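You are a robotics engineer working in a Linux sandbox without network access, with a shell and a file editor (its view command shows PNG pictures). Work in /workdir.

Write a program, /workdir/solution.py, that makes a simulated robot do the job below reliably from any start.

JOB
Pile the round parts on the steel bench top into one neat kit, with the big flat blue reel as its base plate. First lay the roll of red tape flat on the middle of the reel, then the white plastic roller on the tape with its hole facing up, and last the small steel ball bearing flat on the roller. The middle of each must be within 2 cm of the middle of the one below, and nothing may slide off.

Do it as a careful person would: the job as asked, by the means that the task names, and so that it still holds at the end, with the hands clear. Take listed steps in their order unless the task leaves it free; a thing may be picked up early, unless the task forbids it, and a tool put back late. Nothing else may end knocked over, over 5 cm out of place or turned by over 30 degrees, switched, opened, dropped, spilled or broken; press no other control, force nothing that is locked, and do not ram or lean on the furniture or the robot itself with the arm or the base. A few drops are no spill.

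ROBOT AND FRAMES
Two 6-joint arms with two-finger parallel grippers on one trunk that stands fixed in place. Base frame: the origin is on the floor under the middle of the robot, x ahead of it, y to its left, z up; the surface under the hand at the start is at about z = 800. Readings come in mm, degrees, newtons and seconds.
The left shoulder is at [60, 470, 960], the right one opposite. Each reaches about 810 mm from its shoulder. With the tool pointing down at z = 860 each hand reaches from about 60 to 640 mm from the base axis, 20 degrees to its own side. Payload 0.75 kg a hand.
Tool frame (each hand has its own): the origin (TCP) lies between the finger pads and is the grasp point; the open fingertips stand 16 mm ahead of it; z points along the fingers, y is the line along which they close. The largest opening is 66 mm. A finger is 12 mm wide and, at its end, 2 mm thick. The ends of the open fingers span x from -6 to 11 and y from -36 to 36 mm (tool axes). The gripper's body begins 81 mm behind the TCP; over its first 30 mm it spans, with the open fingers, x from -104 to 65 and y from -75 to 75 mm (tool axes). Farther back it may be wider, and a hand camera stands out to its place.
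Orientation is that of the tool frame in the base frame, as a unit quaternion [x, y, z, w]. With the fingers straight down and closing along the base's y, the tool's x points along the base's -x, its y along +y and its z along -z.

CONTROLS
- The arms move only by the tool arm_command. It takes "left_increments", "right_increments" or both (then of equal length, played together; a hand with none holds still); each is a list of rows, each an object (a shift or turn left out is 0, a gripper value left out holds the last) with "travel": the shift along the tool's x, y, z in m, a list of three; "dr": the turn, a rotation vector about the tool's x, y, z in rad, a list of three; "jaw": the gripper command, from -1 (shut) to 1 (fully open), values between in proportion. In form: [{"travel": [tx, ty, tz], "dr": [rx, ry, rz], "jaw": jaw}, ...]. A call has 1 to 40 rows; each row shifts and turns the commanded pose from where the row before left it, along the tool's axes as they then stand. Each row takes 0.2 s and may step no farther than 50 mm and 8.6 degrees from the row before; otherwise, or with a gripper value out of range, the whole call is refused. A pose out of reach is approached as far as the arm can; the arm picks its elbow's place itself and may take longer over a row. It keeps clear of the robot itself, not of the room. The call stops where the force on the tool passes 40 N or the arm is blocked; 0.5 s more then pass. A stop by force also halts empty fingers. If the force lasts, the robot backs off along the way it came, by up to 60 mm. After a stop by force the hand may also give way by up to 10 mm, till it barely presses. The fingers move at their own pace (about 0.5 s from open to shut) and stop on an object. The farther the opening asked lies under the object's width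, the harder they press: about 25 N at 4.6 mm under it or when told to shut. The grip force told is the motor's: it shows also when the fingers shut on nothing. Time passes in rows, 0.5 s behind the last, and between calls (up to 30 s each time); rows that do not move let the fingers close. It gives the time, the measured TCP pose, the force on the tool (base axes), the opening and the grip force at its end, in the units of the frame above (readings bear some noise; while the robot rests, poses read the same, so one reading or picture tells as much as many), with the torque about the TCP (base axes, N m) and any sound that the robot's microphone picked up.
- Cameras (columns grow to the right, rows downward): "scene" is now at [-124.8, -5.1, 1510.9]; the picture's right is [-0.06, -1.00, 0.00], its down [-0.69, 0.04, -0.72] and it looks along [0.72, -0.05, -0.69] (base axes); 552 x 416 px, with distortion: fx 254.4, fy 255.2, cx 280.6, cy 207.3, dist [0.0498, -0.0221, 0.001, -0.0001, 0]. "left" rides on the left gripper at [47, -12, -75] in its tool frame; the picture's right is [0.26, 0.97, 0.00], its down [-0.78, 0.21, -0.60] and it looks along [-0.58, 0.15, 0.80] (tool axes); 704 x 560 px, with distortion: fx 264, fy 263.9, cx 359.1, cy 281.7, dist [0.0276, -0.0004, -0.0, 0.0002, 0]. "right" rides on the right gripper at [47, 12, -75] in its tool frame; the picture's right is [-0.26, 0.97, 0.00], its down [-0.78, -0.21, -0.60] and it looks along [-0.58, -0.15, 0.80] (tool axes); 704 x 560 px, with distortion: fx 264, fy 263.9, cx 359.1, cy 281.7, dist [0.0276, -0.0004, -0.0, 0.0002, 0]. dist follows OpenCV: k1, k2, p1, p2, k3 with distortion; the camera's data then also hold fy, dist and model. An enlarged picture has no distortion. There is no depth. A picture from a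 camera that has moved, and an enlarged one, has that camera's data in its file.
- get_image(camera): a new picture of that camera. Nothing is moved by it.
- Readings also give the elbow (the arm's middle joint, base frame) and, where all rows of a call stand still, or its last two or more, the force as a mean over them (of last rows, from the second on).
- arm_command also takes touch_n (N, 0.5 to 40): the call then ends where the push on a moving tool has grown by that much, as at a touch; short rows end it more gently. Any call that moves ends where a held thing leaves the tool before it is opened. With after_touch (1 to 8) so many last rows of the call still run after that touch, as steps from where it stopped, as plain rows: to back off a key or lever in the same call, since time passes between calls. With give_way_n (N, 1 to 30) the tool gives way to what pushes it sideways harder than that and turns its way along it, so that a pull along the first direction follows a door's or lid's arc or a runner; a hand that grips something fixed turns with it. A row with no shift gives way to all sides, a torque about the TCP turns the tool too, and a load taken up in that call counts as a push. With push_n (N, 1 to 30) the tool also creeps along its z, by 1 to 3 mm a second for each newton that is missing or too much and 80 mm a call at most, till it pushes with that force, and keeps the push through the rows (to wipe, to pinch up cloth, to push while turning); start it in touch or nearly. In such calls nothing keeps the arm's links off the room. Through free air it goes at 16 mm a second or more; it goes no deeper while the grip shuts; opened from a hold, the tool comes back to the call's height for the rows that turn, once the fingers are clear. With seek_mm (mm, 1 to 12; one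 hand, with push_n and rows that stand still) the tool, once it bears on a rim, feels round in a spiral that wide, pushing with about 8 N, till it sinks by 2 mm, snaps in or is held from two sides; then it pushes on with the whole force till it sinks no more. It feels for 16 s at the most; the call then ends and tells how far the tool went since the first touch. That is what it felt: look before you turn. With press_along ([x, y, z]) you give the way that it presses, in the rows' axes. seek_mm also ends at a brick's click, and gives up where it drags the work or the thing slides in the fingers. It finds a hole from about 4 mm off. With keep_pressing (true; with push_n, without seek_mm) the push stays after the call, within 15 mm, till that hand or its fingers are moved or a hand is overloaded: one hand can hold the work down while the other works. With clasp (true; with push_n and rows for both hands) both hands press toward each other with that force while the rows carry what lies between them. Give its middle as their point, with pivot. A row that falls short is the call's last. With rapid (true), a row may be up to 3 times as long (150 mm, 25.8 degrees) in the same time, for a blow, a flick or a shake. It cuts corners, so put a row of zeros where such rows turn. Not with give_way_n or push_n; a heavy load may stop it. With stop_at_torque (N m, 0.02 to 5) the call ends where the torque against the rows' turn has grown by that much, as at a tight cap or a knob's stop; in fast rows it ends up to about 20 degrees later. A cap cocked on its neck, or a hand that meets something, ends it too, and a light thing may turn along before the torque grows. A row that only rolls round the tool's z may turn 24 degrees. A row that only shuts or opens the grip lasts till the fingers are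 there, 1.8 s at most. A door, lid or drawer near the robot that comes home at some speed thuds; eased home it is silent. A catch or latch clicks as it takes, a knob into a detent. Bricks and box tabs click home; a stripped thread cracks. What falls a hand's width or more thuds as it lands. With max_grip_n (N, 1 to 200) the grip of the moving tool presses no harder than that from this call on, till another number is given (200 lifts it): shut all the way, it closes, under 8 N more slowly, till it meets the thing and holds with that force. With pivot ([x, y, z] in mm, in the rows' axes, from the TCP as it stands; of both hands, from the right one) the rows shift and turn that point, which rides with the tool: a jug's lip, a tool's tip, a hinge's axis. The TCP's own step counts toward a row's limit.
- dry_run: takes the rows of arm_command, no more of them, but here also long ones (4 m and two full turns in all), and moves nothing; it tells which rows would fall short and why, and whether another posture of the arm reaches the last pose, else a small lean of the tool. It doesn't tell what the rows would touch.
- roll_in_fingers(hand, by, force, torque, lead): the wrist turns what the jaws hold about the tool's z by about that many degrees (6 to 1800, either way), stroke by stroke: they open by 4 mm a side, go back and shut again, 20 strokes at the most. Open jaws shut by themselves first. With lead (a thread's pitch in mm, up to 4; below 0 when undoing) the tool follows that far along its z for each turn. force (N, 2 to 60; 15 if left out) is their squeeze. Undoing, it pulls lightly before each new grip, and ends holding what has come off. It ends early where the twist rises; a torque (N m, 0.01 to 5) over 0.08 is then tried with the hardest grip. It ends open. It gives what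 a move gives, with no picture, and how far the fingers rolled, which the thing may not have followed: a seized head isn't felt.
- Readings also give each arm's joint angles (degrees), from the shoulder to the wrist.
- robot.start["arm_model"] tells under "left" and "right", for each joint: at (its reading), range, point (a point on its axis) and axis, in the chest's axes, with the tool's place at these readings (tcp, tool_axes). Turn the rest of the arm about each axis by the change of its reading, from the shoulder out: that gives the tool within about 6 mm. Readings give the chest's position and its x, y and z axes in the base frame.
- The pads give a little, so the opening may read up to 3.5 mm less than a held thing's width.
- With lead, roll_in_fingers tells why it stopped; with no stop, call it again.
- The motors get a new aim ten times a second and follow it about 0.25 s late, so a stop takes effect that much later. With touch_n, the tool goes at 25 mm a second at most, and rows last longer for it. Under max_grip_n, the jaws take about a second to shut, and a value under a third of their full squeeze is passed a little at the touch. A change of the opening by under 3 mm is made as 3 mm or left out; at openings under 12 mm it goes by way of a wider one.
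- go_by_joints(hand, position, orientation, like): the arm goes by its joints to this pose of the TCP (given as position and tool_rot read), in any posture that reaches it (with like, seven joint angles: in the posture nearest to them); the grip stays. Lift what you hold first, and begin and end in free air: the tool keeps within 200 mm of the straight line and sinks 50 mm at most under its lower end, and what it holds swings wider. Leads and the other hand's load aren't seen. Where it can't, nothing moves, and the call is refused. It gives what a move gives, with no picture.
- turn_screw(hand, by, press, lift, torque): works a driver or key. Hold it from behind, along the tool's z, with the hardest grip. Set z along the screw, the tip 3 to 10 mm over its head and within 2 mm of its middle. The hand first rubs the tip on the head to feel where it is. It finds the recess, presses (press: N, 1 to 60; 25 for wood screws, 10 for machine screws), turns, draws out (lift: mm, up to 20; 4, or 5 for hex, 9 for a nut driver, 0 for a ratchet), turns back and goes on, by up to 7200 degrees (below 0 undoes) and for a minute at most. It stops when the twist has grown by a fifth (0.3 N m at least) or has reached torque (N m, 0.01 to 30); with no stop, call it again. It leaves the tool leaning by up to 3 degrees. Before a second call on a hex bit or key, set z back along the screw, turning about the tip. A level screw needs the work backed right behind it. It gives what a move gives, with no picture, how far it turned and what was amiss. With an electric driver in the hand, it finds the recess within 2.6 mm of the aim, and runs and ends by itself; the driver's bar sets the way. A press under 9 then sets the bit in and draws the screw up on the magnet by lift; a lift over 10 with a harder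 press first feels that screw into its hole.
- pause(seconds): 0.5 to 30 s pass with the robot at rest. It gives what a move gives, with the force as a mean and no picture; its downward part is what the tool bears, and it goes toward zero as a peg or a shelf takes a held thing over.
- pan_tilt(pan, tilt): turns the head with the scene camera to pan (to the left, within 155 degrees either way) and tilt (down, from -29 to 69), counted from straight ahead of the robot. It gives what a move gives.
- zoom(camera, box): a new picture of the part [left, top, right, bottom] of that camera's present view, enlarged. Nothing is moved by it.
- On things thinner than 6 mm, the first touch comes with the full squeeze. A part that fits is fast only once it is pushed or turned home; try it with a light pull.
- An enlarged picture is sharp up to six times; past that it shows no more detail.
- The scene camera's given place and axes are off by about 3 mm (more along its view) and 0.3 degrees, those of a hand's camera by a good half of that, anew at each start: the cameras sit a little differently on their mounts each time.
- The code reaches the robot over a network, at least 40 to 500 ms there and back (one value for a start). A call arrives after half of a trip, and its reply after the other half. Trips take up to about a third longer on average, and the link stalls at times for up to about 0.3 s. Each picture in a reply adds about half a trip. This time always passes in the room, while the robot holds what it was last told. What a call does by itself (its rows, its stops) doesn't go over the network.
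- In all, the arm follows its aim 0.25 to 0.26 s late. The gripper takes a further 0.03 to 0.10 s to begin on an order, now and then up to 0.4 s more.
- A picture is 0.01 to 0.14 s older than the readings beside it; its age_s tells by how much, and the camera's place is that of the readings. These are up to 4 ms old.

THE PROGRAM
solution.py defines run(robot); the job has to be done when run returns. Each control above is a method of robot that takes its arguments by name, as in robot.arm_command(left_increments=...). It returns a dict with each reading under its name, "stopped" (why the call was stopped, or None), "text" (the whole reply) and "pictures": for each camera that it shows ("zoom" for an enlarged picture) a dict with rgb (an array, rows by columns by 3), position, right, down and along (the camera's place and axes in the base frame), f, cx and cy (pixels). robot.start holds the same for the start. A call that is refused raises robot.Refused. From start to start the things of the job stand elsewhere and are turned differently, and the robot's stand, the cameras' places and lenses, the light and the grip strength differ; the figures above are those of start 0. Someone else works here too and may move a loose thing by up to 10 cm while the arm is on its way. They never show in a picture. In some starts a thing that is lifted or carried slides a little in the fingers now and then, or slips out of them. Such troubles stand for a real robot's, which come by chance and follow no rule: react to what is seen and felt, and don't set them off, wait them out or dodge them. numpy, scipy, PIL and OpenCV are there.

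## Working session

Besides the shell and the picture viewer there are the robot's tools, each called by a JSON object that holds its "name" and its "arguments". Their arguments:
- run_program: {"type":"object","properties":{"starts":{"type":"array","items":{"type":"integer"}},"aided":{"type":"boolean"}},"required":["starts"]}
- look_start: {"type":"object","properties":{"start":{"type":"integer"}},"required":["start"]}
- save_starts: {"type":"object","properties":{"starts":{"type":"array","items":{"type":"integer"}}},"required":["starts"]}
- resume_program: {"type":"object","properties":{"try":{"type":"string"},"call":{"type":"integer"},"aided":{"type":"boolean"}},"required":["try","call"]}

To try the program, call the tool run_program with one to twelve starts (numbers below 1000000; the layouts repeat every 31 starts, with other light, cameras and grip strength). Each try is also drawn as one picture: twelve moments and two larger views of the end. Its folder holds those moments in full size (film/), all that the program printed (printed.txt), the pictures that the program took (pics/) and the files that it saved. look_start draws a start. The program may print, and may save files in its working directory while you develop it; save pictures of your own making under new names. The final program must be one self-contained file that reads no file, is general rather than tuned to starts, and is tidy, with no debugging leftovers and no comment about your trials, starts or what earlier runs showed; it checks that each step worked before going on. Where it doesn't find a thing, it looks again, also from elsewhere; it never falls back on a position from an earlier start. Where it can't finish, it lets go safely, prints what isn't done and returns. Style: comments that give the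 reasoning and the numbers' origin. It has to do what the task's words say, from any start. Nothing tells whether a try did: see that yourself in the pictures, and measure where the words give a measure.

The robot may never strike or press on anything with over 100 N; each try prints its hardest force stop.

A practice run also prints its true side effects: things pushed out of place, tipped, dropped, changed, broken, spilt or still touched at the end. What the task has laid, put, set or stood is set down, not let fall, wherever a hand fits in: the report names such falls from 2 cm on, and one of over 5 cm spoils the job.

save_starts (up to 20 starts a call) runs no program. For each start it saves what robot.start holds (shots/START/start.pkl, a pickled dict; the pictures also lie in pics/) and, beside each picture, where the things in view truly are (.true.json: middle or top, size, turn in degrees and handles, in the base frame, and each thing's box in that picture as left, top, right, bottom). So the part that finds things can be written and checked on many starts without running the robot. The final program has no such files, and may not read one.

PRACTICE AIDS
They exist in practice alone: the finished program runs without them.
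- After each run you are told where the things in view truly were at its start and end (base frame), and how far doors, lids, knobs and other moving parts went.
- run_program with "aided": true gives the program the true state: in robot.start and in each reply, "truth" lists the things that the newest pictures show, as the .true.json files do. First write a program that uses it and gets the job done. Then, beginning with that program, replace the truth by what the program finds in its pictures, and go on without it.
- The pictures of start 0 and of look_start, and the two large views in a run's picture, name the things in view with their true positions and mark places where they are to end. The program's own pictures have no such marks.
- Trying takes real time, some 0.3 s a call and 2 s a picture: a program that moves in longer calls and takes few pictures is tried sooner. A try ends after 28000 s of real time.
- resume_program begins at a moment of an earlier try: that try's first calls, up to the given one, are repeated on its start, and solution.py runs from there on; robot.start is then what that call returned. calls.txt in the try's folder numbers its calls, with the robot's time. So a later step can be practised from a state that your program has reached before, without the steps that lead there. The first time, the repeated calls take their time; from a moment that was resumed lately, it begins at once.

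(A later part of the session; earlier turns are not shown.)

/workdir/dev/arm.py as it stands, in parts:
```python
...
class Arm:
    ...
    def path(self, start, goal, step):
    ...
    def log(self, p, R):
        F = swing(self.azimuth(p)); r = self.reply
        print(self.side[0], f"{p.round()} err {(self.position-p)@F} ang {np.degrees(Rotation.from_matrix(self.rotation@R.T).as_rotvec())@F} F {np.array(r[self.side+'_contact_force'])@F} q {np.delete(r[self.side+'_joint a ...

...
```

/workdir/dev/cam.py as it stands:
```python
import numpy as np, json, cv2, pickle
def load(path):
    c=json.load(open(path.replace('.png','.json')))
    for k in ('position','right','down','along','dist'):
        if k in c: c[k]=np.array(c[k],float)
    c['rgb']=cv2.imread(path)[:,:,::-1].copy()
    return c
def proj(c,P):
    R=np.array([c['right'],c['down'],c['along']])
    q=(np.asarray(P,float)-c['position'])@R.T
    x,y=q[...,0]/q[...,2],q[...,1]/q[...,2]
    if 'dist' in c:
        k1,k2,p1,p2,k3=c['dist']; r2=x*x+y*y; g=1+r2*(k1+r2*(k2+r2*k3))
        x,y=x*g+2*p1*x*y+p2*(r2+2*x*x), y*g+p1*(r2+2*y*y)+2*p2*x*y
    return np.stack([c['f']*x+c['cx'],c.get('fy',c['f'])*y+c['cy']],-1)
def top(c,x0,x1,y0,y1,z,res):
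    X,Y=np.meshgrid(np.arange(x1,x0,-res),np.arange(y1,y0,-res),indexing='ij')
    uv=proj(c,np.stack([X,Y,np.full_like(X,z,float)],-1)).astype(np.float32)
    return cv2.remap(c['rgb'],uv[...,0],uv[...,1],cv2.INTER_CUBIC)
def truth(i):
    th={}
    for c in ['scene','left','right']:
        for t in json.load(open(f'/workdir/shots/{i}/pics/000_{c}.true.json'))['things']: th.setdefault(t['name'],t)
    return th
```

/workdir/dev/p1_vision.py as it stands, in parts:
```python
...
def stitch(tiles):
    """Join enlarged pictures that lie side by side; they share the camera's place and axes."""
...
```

View /tmp/m.png

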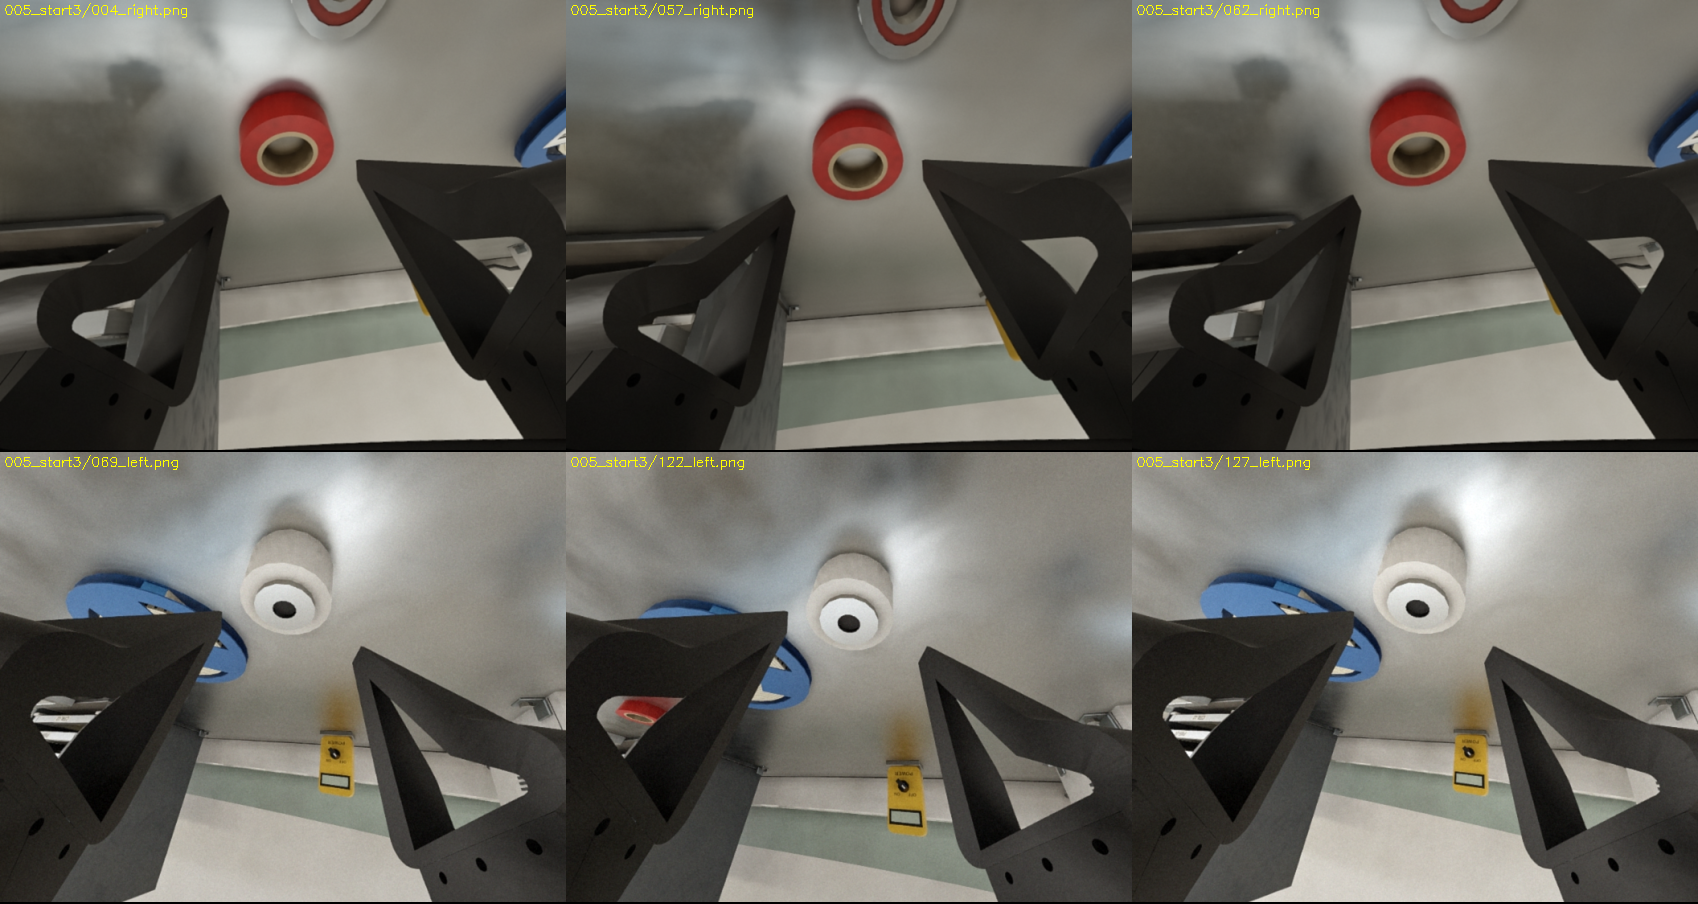

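```bash
cd /workdir; cat > /tmp/edge.py <<'E'
import sys,glob; sys.path.insert(0,'dev')
from p1_vision import *
from cam import load
out=[]
for d in sorted(glob.glob('runs/006_*'))+sorted(glob.glob('runs/007_*')):
    tiles=[load(f) for f in sorted(glob.glob(d+'/pics/*_zoom.png'))[:3]]
    v=stitch(tiles)
    L=np.log(cv2.GaussianBlur(v.planes['light'],(0,0),0.7)+40)
    gx=cv2.Sobel(L,cv2.CV_32F,1,0)/8; gy=cv2.Sobel(L,cv2.CV_32F,0,1)/8
    e=cv2.Canny((gx*1000).astype(np.int16),(gy*1000).astype(np.int16),22,45,L2gradient=True)
    im=cv2.cvtColor(np.clip(v.planes['light']*1.2,0,255).astype(np.uint8),cv2.COLOR_GRAY2BGR)
    im[cv2.dilate(e,np.ones((2,2)))>0]=(0,0,255)
    im=cv2.resize(im,(850,int(850*im.shape[0]/im.shape[1])),interpolation=cv2.INTER_AREA)
    c=np.zeros((290,850,3),np.uint8); c[:im.shape[0]]=im[:290]
    cv2.putText(c,d,(4,14),0,0.5,(0,255,255),1)
    out.append(c); print(v.size)
out.append(out[0]*0)
cv2.imwrite('/tmp/m.png',np.vstack([np.hstack(out[i:i+2]) for i in range(0,10,2)]))
E
python3 /tmp/edge.py
```

```text
[1285  415]
[1283  415]
[1285  415]
[1285  415]
[1280  415]
[1276  415]
[1277  415]
[1279  415]
[1286  415]
```

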